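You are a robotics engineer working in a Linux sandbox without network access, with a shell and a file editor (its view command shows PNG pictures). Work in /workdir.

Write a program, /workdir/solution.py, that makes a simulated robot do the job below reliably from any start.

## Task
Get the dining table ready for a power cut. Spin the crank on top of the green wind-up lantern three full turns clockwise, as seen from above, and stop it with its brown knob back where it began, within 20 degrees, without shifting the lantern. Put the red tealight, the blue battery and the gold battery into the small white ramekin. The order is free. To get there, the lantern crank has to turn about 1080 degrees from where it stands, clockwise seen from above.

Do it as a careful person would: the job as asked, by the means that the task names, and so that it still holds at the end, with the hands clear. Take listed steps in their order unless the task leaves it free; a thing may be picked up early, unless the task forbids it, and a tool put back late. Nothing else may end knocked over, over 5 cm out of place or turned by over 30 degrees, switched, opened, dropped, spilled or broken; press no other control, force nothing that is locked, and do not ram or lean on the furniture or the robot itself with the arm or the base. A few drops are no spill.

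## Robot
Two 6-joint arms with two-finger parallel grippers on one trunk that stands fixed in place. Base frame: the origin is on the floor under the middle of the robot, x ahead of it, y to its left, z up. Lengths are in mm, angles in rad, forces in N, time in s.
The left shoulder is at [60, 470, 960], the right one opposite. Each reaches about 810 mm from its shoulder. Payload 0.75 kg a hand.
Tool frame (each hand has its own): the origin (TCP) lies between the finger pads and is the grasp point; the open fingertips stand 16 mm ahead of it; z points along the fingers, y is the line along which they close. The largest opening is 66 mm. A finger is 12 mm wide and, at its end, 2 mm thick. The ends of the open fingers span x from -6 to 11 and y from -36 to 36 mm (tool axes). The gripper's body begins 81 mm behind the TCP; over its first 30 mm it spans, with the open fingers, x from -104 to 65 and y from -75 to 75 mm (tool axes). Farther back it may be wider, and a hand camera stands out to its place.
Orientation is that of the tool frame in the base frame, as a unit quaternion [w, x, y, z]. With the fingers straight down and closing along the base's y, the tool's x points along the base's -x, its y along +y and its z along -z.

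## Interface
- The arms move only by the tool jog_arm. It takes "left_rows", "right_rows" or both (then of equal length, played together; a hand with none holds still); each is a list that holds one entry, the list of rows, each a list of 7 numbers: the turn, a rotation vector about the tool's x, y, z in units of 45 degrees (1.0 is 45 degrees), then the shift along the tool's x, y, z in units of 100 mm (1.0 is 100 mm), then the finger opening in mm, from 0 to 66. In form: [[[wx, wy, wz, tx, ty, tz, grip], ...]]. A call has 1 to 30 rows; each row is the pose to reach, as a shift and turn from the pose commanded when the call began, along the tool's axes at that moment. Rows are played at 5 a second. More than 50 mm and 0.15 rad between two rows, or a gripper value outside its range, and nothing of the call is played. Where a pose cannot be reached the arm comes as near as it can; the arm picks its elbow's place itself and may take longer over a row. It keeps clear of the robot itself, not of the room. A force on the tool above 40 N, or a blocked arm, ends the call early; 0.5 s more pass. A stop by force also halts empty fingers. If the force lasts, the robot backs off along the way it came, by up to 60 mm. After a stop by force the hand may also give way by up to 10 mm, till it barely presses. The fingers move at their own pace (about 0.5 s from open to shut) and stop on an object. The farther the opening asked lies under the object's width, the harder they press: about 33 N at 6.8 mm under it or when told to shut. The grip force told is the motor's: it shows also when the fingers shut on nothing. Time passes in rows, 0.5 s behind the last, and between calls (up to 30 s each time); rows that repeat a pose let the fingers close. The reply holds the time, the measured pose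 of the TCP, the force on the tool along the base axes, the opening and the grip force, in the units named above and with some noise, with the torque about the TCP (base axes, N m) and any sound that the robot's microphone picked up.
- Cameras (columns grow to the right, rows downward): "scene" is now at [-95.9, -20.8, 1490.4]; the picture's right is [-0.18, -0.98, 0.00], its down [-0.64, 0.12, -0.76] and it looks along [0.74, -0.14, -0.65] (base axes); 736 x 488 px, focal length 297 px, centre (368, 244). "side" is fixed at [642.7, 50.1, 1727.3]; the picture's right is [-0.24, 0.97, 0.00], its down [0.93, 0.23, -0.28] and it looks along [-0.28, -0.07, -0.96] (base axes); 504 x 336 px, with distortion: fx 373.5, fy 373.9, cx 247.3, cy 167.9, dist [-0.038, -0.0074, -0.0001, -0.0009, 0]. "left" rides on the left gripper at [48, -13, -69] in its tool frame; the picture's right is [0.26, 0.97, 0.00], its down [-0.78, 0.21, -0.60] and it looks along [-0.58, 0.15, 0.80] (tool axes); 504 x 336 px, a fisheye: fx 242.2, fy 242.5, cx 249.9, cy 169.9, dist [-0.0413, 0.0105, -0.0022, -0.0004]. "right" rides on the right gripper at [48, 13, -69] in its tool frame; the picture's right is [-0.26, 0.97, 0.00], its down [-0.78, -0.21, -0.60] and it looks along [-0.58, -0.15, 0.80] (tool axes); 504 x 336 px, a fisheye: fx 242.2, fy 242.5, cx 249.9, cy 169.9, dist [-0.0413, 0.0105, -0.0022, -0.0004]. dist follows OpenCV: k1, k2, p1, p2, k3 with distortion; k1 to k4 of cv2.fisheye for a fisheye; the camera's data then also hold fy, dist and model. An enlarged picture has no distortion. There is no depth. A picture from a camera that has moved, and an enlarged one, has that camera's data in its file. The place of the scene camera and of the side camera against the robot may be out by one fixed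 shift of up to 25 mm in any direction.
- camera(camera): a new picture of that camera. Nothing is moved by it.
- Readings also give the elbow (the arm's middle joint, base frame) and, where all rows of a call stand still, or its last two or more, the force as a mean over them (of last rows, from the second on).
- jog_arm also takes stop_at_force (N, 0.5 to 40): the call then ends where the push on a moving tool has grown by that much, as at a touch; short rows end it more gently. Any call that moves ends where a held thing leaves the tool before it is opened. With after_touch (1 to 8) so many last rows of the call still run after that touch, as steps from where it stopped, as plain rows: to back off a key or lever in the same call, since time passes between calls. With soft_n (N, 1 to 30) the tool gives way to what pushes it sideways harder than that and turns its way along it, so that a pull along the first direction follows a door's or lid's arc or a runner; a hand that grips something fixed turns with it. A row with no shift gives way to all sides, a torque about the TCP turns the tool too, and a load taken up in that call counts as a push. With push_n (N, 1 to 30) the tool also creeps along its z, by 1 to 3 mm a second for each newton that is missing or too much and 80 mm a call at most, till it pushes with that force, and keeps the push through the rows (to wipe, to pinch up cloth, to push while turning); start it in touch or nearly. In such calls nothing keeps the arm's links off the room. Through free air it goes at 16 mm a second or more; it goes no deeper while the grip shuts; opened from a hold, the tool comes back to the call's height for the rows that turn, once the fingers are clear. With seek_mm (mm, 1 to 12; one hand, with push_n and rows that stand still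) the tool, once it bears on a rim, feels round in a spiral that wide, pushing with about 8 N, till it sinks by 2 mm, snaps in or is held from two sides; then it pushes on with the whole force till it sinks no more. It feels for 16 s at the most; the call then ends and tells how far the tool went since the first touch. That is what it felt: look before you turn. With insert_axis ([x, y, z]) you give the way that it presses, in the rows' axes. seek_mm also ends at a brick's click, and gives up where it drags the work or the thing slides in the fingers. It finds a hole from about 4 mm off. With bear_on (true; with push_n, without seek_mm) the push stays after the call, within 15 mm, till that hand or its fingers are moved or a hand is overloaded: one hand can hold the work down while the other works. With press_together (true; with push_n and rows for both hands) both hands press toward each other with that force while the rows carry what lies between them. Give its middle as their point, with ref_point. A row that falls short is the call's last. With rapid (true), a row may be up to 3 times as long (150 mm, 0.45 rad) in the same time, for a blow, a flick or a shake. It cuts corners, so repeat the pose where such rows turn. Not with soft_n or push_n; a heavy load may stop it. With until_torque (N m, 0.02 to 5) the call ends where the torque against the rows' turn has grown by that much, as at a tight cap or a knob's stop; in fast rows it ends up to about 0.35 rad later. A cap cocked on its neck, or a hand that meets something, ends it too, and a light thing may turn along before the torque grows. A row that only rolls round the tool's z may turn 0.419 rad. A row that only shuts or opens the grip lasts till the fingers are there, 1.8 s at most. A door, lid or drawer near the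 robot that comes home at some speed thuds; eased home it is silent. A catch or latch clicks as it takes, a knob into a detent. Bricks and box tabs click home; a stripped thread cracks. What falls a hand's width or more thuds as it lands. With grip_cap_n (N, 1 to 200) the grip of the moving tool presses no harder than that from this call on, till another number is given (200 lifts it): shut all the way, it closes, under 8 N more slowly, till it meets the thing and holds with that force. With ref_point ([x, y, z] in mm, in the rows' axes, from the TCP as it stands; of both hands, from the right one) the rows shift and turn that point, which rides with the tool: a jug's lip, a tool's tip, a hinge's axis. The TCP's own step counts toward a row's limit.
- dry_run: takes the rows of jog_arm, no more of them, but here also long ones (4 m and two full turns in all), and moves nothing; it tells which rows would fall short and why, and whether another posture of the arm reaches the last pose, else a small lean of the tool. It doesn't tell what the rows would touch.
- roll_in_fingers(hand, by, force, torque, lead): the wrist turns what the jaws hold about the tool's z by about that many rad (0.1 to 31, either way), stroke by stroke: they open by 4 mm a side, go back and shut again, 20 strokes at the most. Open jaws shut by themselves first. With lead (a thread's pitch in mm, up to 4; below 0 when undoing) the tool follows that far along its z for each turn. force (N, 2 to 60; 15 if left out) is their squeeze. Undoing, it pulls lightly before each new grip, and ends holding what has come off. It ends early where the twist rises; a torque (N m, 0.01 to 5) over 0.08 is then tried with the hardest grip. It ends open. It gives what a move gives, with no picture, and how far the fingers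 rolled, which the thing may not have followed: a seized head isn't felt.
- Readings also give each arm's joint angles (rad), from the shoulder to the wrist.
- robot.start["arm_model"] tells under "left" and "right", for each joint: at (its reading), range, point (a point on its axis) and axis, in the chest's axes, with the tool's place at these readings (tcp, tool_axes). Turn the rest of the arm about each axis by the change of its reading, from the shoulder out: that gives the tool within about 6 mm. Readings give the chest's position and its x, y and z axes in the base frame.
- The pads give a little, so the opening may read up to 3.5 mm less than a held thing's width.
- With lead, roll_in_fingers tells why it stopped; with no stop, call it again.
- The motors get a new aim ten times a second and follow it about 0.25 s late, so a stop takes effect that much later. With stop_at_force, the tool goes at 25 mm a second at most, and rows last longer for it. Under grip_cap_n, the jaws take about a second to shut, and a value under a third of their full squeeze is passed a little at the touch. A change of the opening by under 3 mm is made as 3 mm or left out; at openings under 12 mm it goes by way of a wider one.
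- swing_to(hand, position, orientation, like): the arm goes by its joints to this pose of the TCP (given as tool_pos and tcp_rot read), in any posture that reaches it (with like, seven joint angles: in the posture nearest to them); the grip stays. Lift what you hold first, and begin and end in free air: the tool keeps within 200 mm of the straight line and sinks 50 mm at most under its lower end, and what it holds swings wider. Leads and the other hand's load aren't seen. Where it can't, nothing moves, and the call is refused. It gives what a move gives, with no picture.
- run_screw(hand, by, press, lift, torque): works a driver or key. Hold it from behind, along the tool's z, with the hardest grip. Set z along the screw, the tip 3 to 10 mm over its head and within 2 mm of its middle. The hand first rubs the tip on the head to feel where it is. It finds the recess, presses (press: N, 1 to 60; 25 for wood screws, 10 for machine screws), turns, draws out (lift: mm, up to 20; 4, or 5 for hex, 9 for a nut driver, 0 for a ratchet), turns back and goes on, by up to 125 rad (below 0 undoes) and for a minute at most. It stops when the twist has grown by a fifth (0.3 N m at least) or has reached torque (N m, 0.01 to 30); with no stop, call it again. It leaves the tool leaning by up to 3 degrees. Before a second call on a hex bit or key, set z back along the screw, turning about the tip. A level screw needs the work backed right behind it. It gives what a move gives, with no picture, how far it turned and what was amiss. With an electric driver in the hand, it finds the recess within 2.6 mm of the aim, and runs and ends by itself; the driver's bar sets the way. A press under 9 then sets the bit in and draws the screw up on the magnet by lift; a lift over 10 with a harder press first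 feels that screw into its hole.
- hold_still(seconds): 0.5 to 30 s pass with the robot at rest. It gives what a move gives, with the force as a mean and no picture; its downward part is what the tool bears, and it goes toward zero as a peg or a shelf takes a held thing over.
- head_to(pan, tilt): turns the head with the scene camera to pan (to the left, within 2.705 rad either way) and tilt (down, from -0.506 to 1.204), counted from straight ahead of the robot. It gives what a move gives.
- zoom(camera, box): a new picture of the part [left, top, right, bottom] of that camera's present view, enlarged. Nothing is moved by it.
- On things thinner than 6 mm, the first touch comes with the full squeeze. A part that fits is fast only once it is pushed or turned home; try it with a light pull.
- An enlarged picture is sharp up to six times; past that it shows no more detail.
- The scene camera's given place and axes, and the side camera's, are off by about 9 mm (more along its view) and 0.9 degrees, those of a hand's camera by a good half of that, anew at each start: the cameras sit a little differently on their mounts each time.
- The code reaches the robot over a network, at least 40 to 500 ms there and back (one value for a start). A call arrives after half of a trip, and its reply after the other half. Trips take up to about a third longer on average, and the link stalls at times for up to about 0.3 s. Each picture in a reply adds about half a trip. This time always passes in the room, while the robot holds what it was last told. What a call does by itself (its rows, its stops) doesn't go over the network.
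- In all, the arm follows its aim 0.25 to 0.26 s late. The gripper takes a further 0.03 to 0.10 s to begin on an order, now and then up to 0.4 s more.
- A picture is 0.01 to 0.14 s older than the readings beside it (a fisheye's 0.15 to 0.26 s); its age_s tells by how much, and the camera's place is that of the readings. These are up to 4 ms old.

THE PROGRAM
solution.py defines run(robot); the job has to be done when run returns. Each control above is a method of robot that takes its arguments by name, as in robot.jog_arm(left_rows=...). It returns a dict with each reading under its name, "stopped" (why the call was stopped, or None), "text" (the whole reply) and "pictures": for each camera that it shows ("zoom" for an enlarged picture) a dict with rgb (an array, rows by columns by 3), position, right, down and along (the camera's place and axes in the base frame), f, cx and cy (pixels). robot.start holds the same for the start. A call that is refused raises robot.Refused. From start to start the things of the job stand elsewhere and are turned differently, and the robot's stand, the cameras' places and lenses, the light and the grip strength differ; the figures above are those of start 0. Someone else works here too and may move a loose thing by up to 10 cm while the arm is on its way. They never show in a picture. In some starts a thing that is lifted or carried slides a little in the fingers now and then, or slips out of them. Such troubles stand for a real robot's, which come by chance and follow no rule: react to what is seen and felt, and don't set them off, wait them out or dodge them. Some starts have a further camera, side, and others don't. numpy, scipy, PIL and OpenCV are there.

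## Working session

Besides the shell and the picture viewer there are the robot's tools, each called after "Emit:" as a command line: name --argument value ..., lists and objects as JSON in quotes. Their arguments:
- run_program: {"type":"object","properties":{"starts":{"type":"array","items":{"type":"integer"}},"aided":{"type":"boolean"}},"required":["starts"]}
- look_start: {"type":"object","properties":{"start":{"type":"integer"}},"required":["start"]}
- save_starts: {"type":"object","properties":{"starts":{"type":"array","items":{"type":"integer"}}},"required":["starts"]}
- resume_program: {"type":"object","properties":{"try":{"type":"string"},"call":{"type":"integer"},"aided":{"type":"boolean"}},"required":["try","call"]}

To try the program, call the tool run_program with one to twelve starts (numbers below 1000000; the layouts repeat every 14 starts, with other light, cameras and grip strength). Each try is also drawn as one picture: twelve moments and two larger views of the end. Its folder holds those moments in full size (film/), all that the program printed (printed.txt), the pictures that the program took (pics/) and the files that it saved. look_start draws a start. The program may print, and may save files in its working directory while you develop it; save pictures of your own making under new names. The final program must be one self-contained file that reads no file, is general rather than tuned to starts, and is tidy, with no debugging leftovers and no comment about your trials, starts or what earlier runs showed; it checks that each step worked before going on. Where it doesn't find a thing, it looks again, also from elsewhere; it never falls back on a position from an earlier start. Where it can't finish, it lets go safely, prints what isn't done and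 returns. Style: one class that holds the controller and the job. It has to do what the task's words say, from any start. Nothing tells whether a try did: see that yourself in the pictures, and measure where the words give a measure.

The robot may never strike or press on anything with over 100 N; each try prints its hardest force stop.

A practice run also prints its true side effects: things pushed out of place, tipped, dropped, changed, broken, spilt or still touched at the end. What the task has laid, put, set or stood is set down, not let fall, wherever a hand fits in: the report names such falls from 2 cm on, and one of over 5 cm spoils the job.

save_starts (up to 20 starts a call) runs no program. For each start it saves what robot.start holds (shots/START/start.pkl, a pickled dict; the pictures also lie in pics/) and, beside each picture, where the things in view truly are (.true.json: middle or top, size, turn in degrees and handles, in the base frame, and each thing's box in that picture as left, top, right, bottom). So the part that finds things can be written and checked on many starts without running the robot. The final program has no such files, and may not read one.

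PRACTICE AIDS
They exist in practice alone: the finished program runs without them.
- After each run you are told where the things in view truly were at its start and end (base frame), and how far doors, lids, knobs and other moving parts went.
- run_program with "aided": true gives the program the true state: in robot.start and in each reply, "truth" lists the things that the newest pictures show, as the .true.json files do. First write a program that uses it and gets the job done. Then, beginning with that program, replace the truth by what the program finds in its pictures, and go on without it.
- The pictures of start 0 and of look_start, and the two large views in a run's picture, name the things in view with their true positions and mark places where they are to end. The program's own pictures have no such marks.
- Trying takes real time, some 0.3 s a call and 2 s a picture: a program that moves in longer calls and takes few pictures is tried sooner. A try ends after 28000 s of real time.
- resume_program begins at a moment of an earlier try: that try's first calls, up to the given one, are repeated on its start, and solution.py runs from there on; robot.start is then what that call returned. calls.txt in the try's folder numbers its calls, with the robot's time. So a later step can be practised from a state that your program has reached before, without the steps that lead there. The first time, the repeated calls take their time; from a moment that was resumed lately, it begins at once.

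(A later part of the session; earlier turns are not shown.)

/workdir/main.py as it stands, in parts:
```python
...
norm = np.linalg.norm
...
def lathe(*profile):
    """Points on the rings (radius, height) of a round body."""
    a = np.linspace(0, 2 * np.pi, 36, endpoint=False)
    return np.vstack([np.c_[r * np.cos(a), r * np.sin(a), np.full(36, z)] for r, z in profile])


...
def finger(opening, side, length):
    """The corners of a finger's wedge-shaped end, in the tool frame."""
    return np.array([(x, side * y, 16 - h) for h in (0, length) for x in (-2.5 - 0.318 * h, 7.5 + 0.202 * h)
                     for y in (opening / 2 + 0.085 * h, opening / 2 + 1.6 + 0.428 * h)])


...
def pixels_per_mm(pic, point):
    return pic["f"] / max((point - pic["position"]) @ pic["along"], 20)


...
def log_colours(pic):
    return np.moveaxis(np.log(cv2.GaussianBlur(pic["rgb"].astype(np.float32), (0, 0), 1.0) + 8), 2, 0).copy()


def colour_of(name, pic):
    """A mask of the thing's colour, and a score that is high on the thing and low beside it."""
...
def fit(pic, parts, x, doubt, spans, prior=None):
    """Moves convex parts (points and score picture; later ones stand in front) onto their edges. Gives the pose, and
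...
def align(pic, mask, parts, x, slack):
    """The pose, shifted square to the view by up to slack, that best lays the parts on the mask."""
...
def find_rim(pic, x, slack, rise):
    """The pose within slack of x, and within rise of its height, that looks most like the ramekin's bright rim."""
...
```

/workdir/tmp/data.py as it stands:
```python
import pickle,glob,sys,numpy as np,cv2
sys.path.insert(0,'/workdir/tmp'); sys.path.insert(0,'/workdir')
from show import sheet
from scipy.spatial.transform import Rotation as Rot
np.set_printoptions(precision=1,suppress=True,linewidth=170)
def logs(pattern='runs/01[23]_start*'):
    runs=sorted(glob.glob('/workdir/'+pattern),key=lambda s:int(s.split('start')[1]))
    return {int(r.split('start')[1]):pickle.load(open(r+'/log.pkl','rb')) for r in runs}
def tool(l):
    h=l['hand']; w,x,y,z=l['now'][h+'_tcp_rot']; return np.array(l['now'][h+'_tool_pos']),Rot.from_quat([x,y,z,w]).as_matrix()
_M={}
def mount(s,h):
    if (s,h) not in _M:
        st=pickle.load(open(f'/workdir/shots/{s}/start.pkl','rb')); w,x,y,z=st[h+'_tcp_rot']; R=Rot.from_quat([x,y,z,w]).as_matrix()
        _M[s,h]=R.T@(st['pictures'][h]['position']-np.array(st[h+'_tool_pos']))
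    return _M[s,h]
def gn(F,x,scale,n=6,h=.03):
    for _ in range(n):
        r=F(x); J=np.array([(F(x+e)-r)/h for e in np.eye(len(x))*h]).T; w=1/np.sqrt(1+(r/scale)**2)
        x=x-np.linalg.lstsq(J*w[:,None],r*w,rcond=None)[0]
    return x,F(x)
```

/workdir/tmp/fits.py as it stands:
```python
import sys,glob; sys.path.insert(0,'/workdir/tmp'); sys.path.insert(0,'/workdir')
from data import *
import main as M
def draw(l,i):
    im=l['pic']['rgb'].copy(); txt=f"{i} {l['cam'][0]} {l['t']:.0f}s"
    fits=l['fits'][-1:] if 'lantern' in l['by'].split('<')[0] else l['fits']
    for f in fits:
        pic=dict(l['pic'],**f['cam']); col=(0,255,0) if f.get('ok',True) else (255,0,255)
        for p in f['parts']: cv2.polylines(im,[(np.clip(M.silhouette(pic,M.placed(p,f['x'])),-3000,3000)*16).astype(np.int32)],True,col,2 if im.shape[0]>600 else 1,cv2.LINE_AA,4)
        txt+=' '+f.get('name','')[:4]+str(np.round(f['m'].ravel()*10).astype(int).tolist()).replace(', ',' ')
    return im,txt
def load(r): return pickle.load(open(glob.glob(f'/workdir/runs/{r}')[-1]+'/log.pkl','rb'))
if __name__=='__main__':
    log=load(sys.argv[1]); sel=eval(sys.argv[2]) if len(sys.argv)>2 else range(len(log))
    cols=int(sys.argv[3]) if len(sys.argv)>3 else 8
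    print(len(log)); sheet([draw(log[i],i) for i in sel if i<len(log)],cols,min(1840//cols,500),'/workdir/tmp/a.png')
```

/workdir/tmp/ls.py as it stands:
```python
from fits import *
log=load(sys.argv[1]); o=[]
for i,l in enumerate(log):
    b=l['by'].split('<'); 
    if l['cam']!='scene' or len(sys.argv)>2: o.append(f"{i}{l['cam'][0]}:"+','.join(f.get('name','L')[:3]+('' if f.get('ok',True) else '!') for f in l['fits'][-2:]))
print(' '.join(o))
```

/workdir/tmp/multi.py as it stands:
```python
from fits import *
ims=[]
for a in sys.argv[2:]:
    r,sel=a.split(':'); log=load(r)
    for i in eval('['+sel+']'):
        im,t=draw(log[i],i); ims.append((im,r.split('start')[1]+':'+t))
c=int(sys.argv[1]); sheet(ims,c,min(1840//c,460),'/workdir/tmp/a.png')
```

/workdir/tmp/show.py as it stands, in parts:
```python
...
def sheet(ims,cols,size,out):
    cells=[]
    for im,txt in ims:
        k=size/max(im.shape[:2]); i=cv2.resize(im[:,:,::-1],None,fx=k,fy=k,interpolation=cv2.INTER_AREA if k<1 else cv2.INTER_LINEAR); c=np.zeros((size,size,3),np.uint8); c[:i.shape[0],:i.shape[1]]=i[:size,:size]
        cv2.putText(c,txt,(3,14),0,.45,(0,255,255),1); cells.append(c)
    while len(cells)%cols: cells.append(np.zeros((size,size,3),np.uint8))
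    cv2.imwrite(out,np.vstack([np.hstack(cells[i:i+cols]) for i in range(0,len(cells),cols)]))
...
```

```bash
cd /workdir/tmp; python3 ls.py 029_start0 | cut -c1-1200; python3 ls.py 029_start10 all | cut -c1-1200;  python3 ls.py 029_start3 | cut -c1-600
```

```text
6l: 7l: 8l:L 9l:ram 10r: 11r: 12r:L 13r:ram 24l:gol 25l:gol 26l:gol 27l:ram! 33l:gol 34l:gol 35l:gol 36l:ram! 42l:gol 43l:gol 44l:gol 45l:ram! 51l:gol 52l:gol 53l:gol 54l:gol 55l:gol 56l:gol 57l:gol 58l:ram! 64l:gol 65l:gol 66l:gol 67l:gol 68l:gol 69l:gol 70l:gol 71l:gol 77l:gol 78l:gol 79l:gol 80l:gol 81l:gol 82l:gol 83l:gol 84l:gol 90l:gol 91l:gol 92l:gol 93l:gol 94l:gol 95l:gol 96l:gol 97l:gol 103l:gol 104l:gol 105l:gol 106l:ram! 112r:blu 113r:blu 114r:ram 115r:blu 116r:ram 117r:blu 122l:red 123l:red 124l:ram! 129l:red 130l:red 131l:ram! 136l:red 137l:red 138l:ram! 143l:red 144l:red 145l:ram! 150l:red 151l:red 152l:ram! 157l:red 158l:red 159l:ram! 164l:red 165l:red 166l:ram! 171l:red 172l:red 173l:ram! 175r:L,L 176r:L,L 177r:L,L 178r:L,L 179r:L,L 180r:L,L 181r:L,L 182r:L,L 183r:L,L 184r:L,L 193l:gol 194l:gol 195l:gol 196l:ram! 205l:gol 206l:gol 207l:gol 208l:ram! 217l:gol 218l:gol 219l:gol 220l:gol 221l:gol 222l:gol 223l:gol 224l:gol 233l:gol 234l:gol 235l:gol 236l:ram! 245l:gol 246l:gol 247l:gol 248l:gol 249l:gol 250l:gol 251l:gol 252l:gol 261l:gol 262l:gol 263l:gol 264l:ram! 273l:gol 274l:gol 275l:gol 276l:gol 277l:gol 278l:gol 279l:gol 280l:gol 289l:gol 290l:gol 291l:gol 292l
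0s:L,L 1s: 2s:ram 3s:blu 4s:gol 5s:red 6l: 7l: 8l:L 9s:L,L 10s: 11s:ram 12s:blu 13s:gol 14s:red 15l: 16l: 17l:L 18s:L,L 19s: 20s:ram 21s:blu 22s:gol 23s:red 24l: 25l: 26l:L 27l:ram 28r: 29r: 30r:L 31r:ram 32s: 33s:ram 34s:blu 35s:gol 36s:red 37s: 38s:ram 39s:blu 40s:gol 41s:red 42r:gol 43r:gol 44r:ram 45r:gol 46r:ram 47r:gol 48s: 49s:ram 50s:blu 51s:red 52r:blu 53r:blu 54r:ram 55r:blu 56r:ram 57r:gol 58r:blu 59s: 60s:ram 61s:blu 62s:red 63l:red 64l:red 65l:ram 66l:red 67l:ram 68l:gol!,gol! 69l:red 70s:L,L 71r:L,L 72r:L,L 73r:L,L 74r:L,L 75r:L,L 76r:L,L 77r:L,L 78r:L,L 79r:L,L 80r:L,L 81r:L,L 82s: 83s:ram 84s:blu!,blu! 85s: 86s:ram 87s:blu!,blu! 88r:ram 89r:gol! 90r:red 91r:blu!,blu
6l: 7l: 8l:L 15l: 16l: 17l:L 18l:ram 19r: 20r: 21r:L 22r:ram 33l:gol 34l:gol 35l:ram 36l:gol 37l:ram 38l:gol 43r:blu 44r:blu! 49r:blu 50r:blu 51r:ram 52r:blu 53r:ram 54r:gol 55r:blu 59l:red 60l:red 61l:ram 62l:red 63l:ram 64l:gol! 65l:blu 66l:red! 68r:L,L 69r:L,L 70r:L,L 71r:L,L 72r:L,L 73r:L,L 74r:L,L 75r:L,L 76r:L,L 77r:L,L
```

```bash
cd /workdir/tmp; python3 multi.py 6 029_start0:9,24,25,26,27,64,65,66,67,124 029_start10:8,17,26,57,58,61,68,69,84,91 029_start3:8,54,55,66
```

```text
(no output)
```

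View /workdir/tmp/a.png

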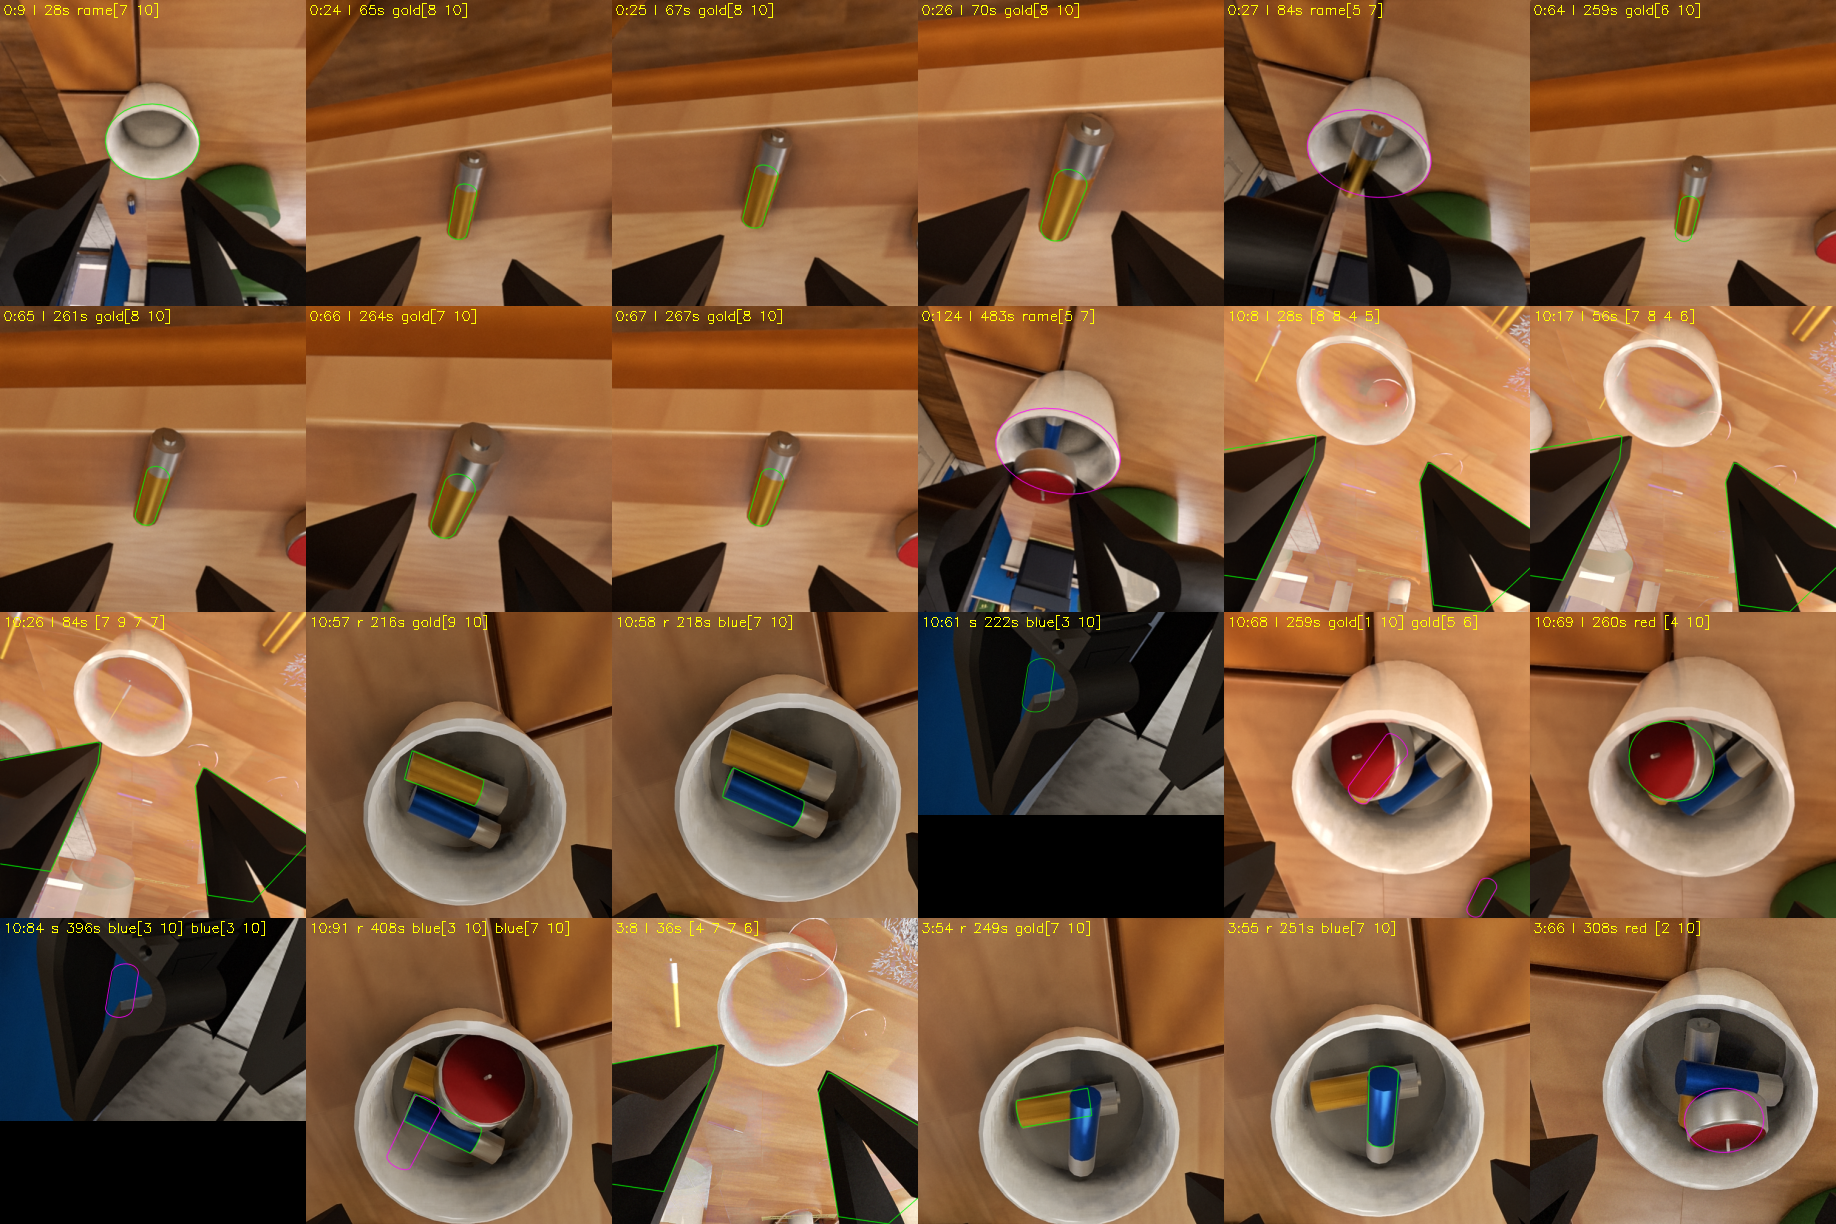

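```bash
cd /workdir/tmp; cat > t13.py <<'E'
from fits import *
from multiprocessing import Pool
import os
cv2.setNumThreads(1)
C=pickle.load(open('ramcases.pkl','rb'))[::2]
def getpic(l,f):
    pic=dict(l['pic'],**f['cam']); pic['hidden']=np.unpackbits(f['hidden'])[:pic['rgb'][...,0].size].reshape(pic['rgb'].shape[:2])>0; return pic
for r in sorted(glob.glob('/workdir/runs/029_start*')):
    log=pickle.load(open(r+'/log.pkl','rb'))
    for i,l in enumerate(log[:180]):
        if l['fits'] and l['fits'][0].get('name')=='ramekin' and (l['cam']!='scene' or i==2): C.append((r[-7:]+f':{i}'+l['cam'][0],getpic(l,l['fits'][0]),l['fits'][0]['x']*(1,1,1,0,0,0)))
outer=M.lathe((43.2,0)); RI=float(sys.argv[1]); inner=M.lathe((RI,0))
def one(pic,y,slack,scene):
    g=M.find_rim(pic,y,slack,slack*(not scene)); s=M.pixels_per_mm(pic,g[:3]); sc=M.colour_of('ramekin',pic)[1]
    z,m=M.fit(pic,[(outer,sc),(inner,-sc)],g,(15,15,.1,.3,.3,15) if scene else (15,15,15,3,3,15),[max(3,round(mm*s)) for mm in (2.5,1.8,1.2,0)])
    return m[0,0],m[1,0],m[0,1],z
def job(k):
    n,pic,x=C[k]; rng=np.random.default_rng(k); e,i,v,z=one(pic,x,27,n[-1]=='s'); out=[(e,i,v,np.linalg.norm((z-x)[:3]))]
    for t in range(int(sys.argv[2])):
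        a=rng.uniform(0,7); e,i,v,w=one(pic,z*(1,1,1,0,0,0)+np.r_[rng.uniform(30,100)*np.array([np.cos(a),np.sin(a)]),0,0,0,0],27,n[-1]=='s'); out.append((e,i,v,np.linalg.norm((w-z)[:3])))
    return out
if __name__=='__main__':
    with Pool(2) as p: R=np.array(p.map(job,range(len(C))))
    np.set_printoptions(precision=2); T=R[:,0]; print(RI,len(T),T.mean(0),np.median(T[57:,3]),T[57:,3].max())
    if int(sys.argv[2]):
        for k in np.argsort(T[:,0]+T[:,1])[:8]: print(C[k][0],T[k])
        N=R[:,1:].reshape(-1,4); N=N[(N[:,3]>4)&(N[:,2]>.45)]; print(len(N),N[np.argsort(-N[:,0]-N[:,1])[:8]])
E
for r in 38.4 39 39.6; do OMP_NUM_THREADS=1 python3 t13.py $r 0; done
```

```text
38.4 143 [0.9  0.36 0.84 1.99] 0.13780496392363778 0.496416806839026
39.0 143 [0.89 0.36 0.83 1.99] 0.11795037750939219 2.2323144294551645
39.6 143 [0.86 0.2  0.8  2.11] 0.1624392797485394 4.5479075277915015
```

```bash
cd /workdir/tmp; cat > t14.py <<'E'
from fits import *
import re
out={}
for r in sorted(glob.glob('/workdir/runs/'+sys.argv[1])):
    log=pickle.load(open(r+'/log.pkl','rb')); td=[int(v) for v in re.findall(r'td(-?\d+)',open(r+'/printed.txt').read())]; tab={}; k=0
    for i,l in enumerate(log[:-1]):
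        f=l['fits'][-1] if l['fits'] else {}
        if f.get('name')=='ramekin' and l['cam']!='scene' and f['ok']: tab[l['cam']]=f['x'][2]-44
        if 'close_in' in l['by'] and 'see_ramekin' in log[i+1]['by']:
            t=tab[l['cam']]+7.2; lev=t+np.clip(.6*(f['x'][2]-t),-7,10); touch=lev+td[k]; k+=1
            if k<5: out.setdefault(f['name'],[]).append((f['x'][2]-touch,t-touch))
for n,v in out.items(): print(n,np.array(v).T)
E
python3 t14.py '029_start*'; python3 - <<'E'
from fits import *
ims=[]
for r,i in (('029_start10',8),('029_start10',26),('029_start3',8),('029_start3',17)):
    l=load(r)[i]; im,t=draw(l,i); print(l['width'],l['fits'][-1]['x'][:3],l['fits'][-1]['x0'][:3]); ims.append((im[150:],t))
sheet(ims,2,700,'a.png')
E
```

```text
gold battery [[ -9.5 -10.8 -15.7 -14.6   1.8  -2.6  -2.2  -0.2   4.6  -4.5   0.8]
 [  1.7   2.   -1.    0.   -2.7  -1.1   0.8  -2.2   0.6  -8.2   3.8]]
blue battery [[-1.5 -1.5 -4.3 -0.3 -1.3 -0.4 -3.5]
 [-0.3  2.3  3.9 -2.  -0.6  0.7  2.7]]
red tealight [[-0.7  0.   0.  -0.3 -1.4 -5.6 -0.4]
 [-1.5 -0.1 -0.  -2.   2.1 -6.5  0.7]]
44.4 [ 1.3 -4.9 -3.2] [-0.7 -2.6 -0. ]
44.4 [-1.9 -3.1  4. ] [-0.9 -3.5  0. ]
43.7 [ 2.5  0.6 -3.4] [1.1 1.5 0.5]
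43.7 [0.6 2.1 3.9] [1.1 1.5 0.5]
```

View /workdir/tmp/a.png

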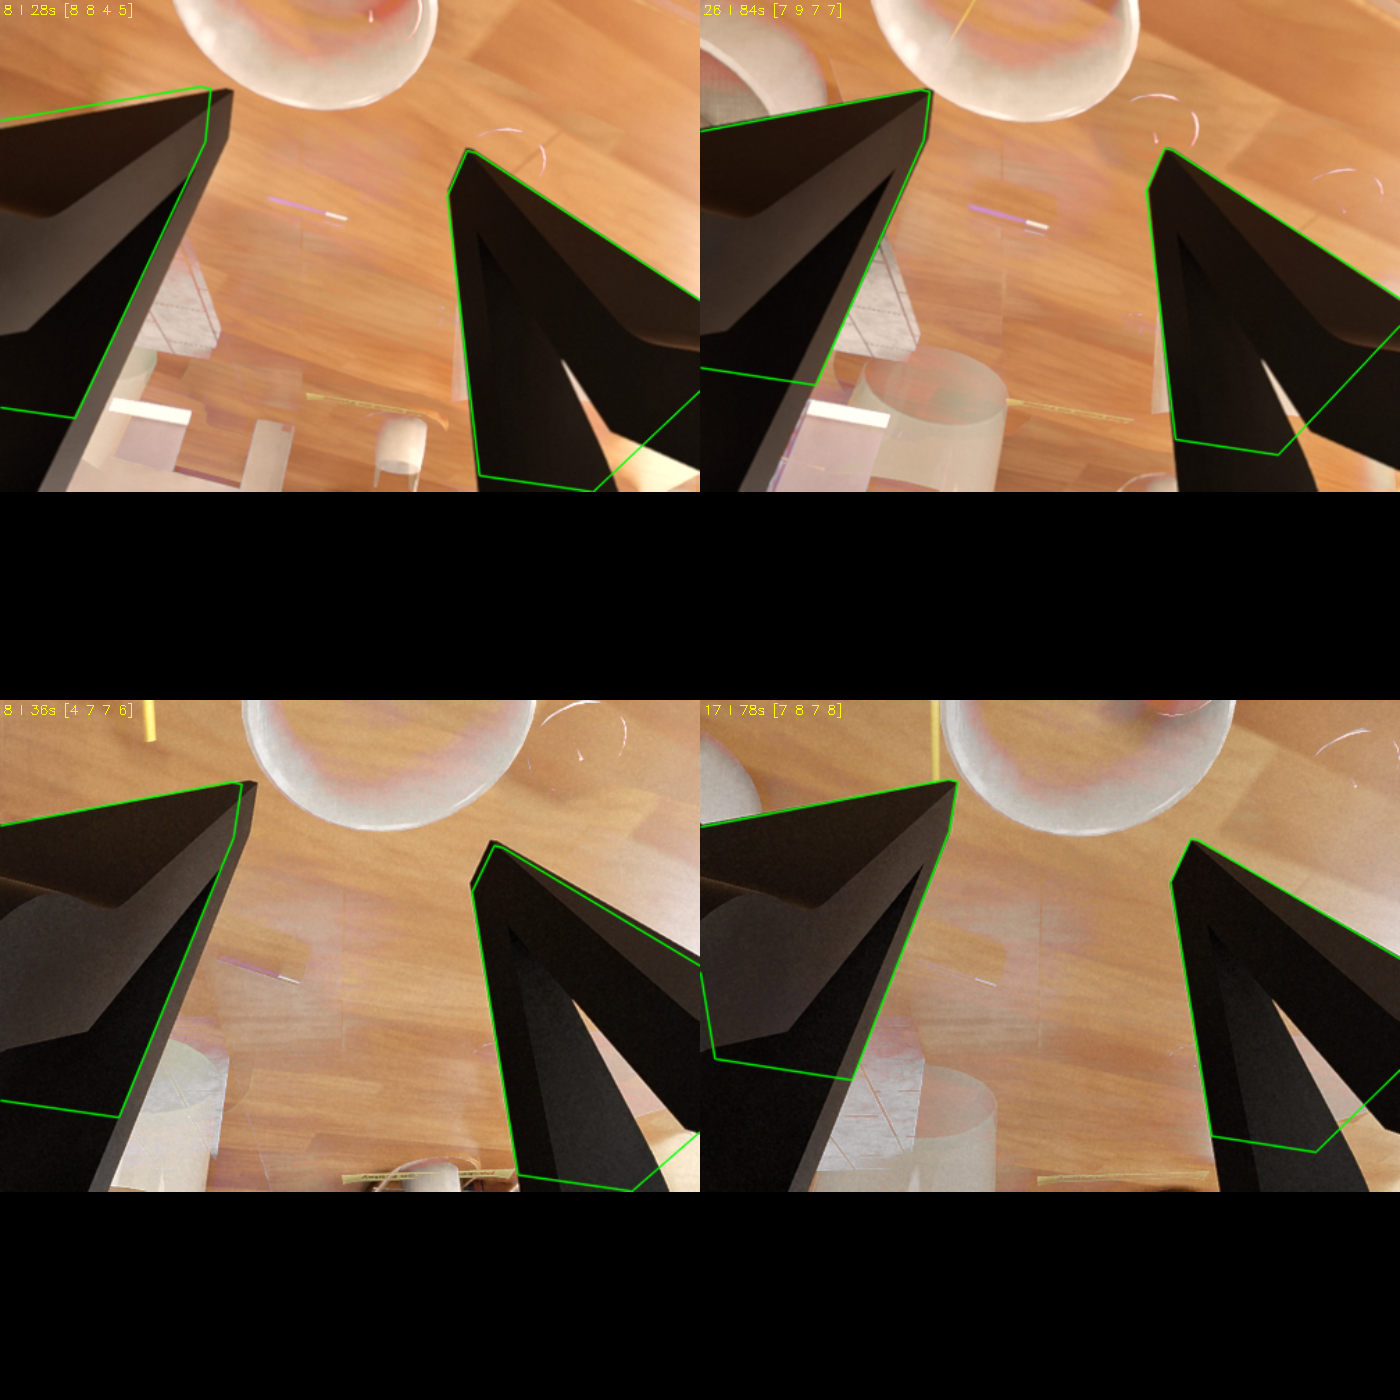

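```bash
cd /workdir/tmp; OMP_NUM_THREADS=1 python3 t13.py 38.6 4; cat > t15.py <<'E'
from fits import *
for r in sorted(glob.glob('/workdir/runs/02[789]_start*')):
    log=pickle.load(open(r+'/log.pkl','rb'))
    for i,l in enumerate(log):
        if l['by'].startswith('look_at_fingers<calib') and l['fits']:
            pic=dict(l['pic'],**l['fits'][0]['cam']); pic['hidden']=np.zeros(pic['rgb'].shape[:2],bool)
            rr=M.log_colours(pic)[0]; dark=np.float32(np.percentile(rr,70))-rr; F=[M.finger(l['width'],s,45) for s in(1,-1)]; o=[]
            for score in (np.clip(dark,0.15,0.7),-np.log(np.exp(rr)+50)):
                for dz in (-6,0,6):
                    x,m=M.fit(pic,[(f,score) for f in F],M.align(pic,dark>.55,F,np.array([0,0,dz,0,0,0.]),14),(8,8,8,.01,.01,.01),(40,20,10,5,3),np.zeros(6)); o.append((m[:,0].min(),x[2]))
            print(r[-7:],i,' '.join('%.2f/%.1f'%v for v in o))
E
python3 t15.py
```

```text
38.6 143 [0.9  0.37 0.84 1.97] 0.10380188126403408 0.8056680631942205
26:7:7 [ 0.53  0.26  0.97 28.51]
_start0:27l [0.53 0.33 0.71 0.06]
_start0:114r [0.79 0.13 0.72 0.81]
_start0:58l [0.5  0.44 0.76 0.08]
_start0:45l [0.51 0.45 0.76 0.11]
_start0:173l [0.45 0.53 0.71 0.07]
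_start0:9l [0.65 0.33 0.77 0.17]
_start0:159l [0.45 0.54 0.67 0.08]
368 [[ 0.75  0.59  0.67  4.01]
 [ 0.6   0.41  0.68 10.5 ]
 [ 0.58  0.4   1.    5.12]
 [ 0.67  0.16  0.47 86.23]
 [ 0.49  0.31  0.99  8.03]
 [ 0.42  0.38  0.67  4.39]
 [ 0.01  0.74  0.77 89.23]
 [ 0.49  0.26  0.97  4.79]]
start12 8 0.63/-18.8 0.23/-8.0 0.21/-0.5 0.60/-19.6 0.24/-12.0 0.20/-1.8
_start9 8 0.65/-5.9 0.68/-5.8 0.68/-5.8 0.67/-6.2 0.67/-6.2 0.67/-6.2
_start9 12 0.36/-3.3 0.42/-2.4 0.40/-2.2 0.43/-3.2 0.42/-2.5 0.42/-2.5
start12 8 0.97/-13.9 0.97/-13.9 0.29/-8.9 0.97/-14.8 0.97/-14.8 0.28/-6.6
start12 14 0.64/9.7 0.66/9.9 0.65/9.7 0.62/8.7 0.62/8.8 0.63/8.8
start26 8 0.85/-5.2 0.85/-5.3 0.85/-5.3 0.86/-5.7 0.86/-5.7 0.86/-5.7
start26 12 0.68/3.3 0.65/3.3 0.68/3.2 0.63/2.9 0.62/2.9 0.63/2.9
_start0 8 0.70/3.7 0.70/3.7 0.70/3.7 0.70/2.8 0.70/2.8 0.70/2.9
_start0 12 0.78/-3.5 0.78/-3.5 0.78/-3.5 0.80/-4.2 0.80/-4.2 0.80/-4.2
start10 8 0.68/4.9 0.68/4.9 0.68/4.9 0.43/-3.3 0.43/-3.2 0.42/-3.1
start10 17 0.67/4.8 0.64/4.9 0.64/4.9 0.42/-3.5 0.42/-3.4 0.68/3.6
start10 26 0.62/4.9 0.64/5.0 0.62/5.1 0.41/-3.3 0.66/4.0 0.66/3.9
start10 30 0.71/2.0 0.70/2.2 0.69/2.2 0.71/1.2 0.71/1.2 0.70/1.2
start11 8 0.76/-3.2 0.76/-3.1 0.76/-3.1 0.77/-3.5 0.77/-3.5 0.77/-3.5
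start11 12 0.68/1.9 0.59/1.9 0.66/1.9 0.65/1.6 0.65/1.6 0.65/1.6
start12 8 0.97/-14.2 0.94/-14.2 0.27/-6.1 0.97/-15.0 0.97/-15.0 0.26/-5.4
start12 12 0.66/9.9 0.66/10.0 0.66/10.0 0.66/9.0 0.66/9.0 0.66/9.0
start13 8 0.74/-3.1 0.74/-3.1 0.74/-3.1 0.75/-3.5 0.76/-3.5 0.76/-3.5
start13 12 0.73/-1.2 0.73/-1.2 0.73/-1.1 0.75/-1.6 0.75/-1.6 0.75/-1.6
_start3 8 0.71/4.2 0.71/4.3 0.71/4.2 0.40/-3.4 0.40/-3.4 0.41/-3.5
_start3 17 0.71/4.5 0.71/4.5 0.71/4.5 0.71/3.9 0.71/3.9 0.71/3.9
_start3 21 0.68/5.2 0.68/5.2 0.68/5.2 0.69/4.4 0.69/4.4 0.69/4.4
_start5 8 0.69/2.7 0.69/2.7 0.69/2.7 0.49/-4.2 0.49/-4.2 0.47/-4.2
_start5 12 0.67/7.4 0.67/7.4 0.67/7.4 0.67/6.9 0.67/6.9 0.67/6.9
_start9 8 0.61/-0.8 0.61/-0.8 0.61/-0.9 0.48/-8.8 0.65/-1.5 0.54/-1.1
_start9 12 0.58/-0.9 0.58/-0.9 0.58/-0.9 0.58/-1.2 0.58/-1.2 0.58/-1.2
```

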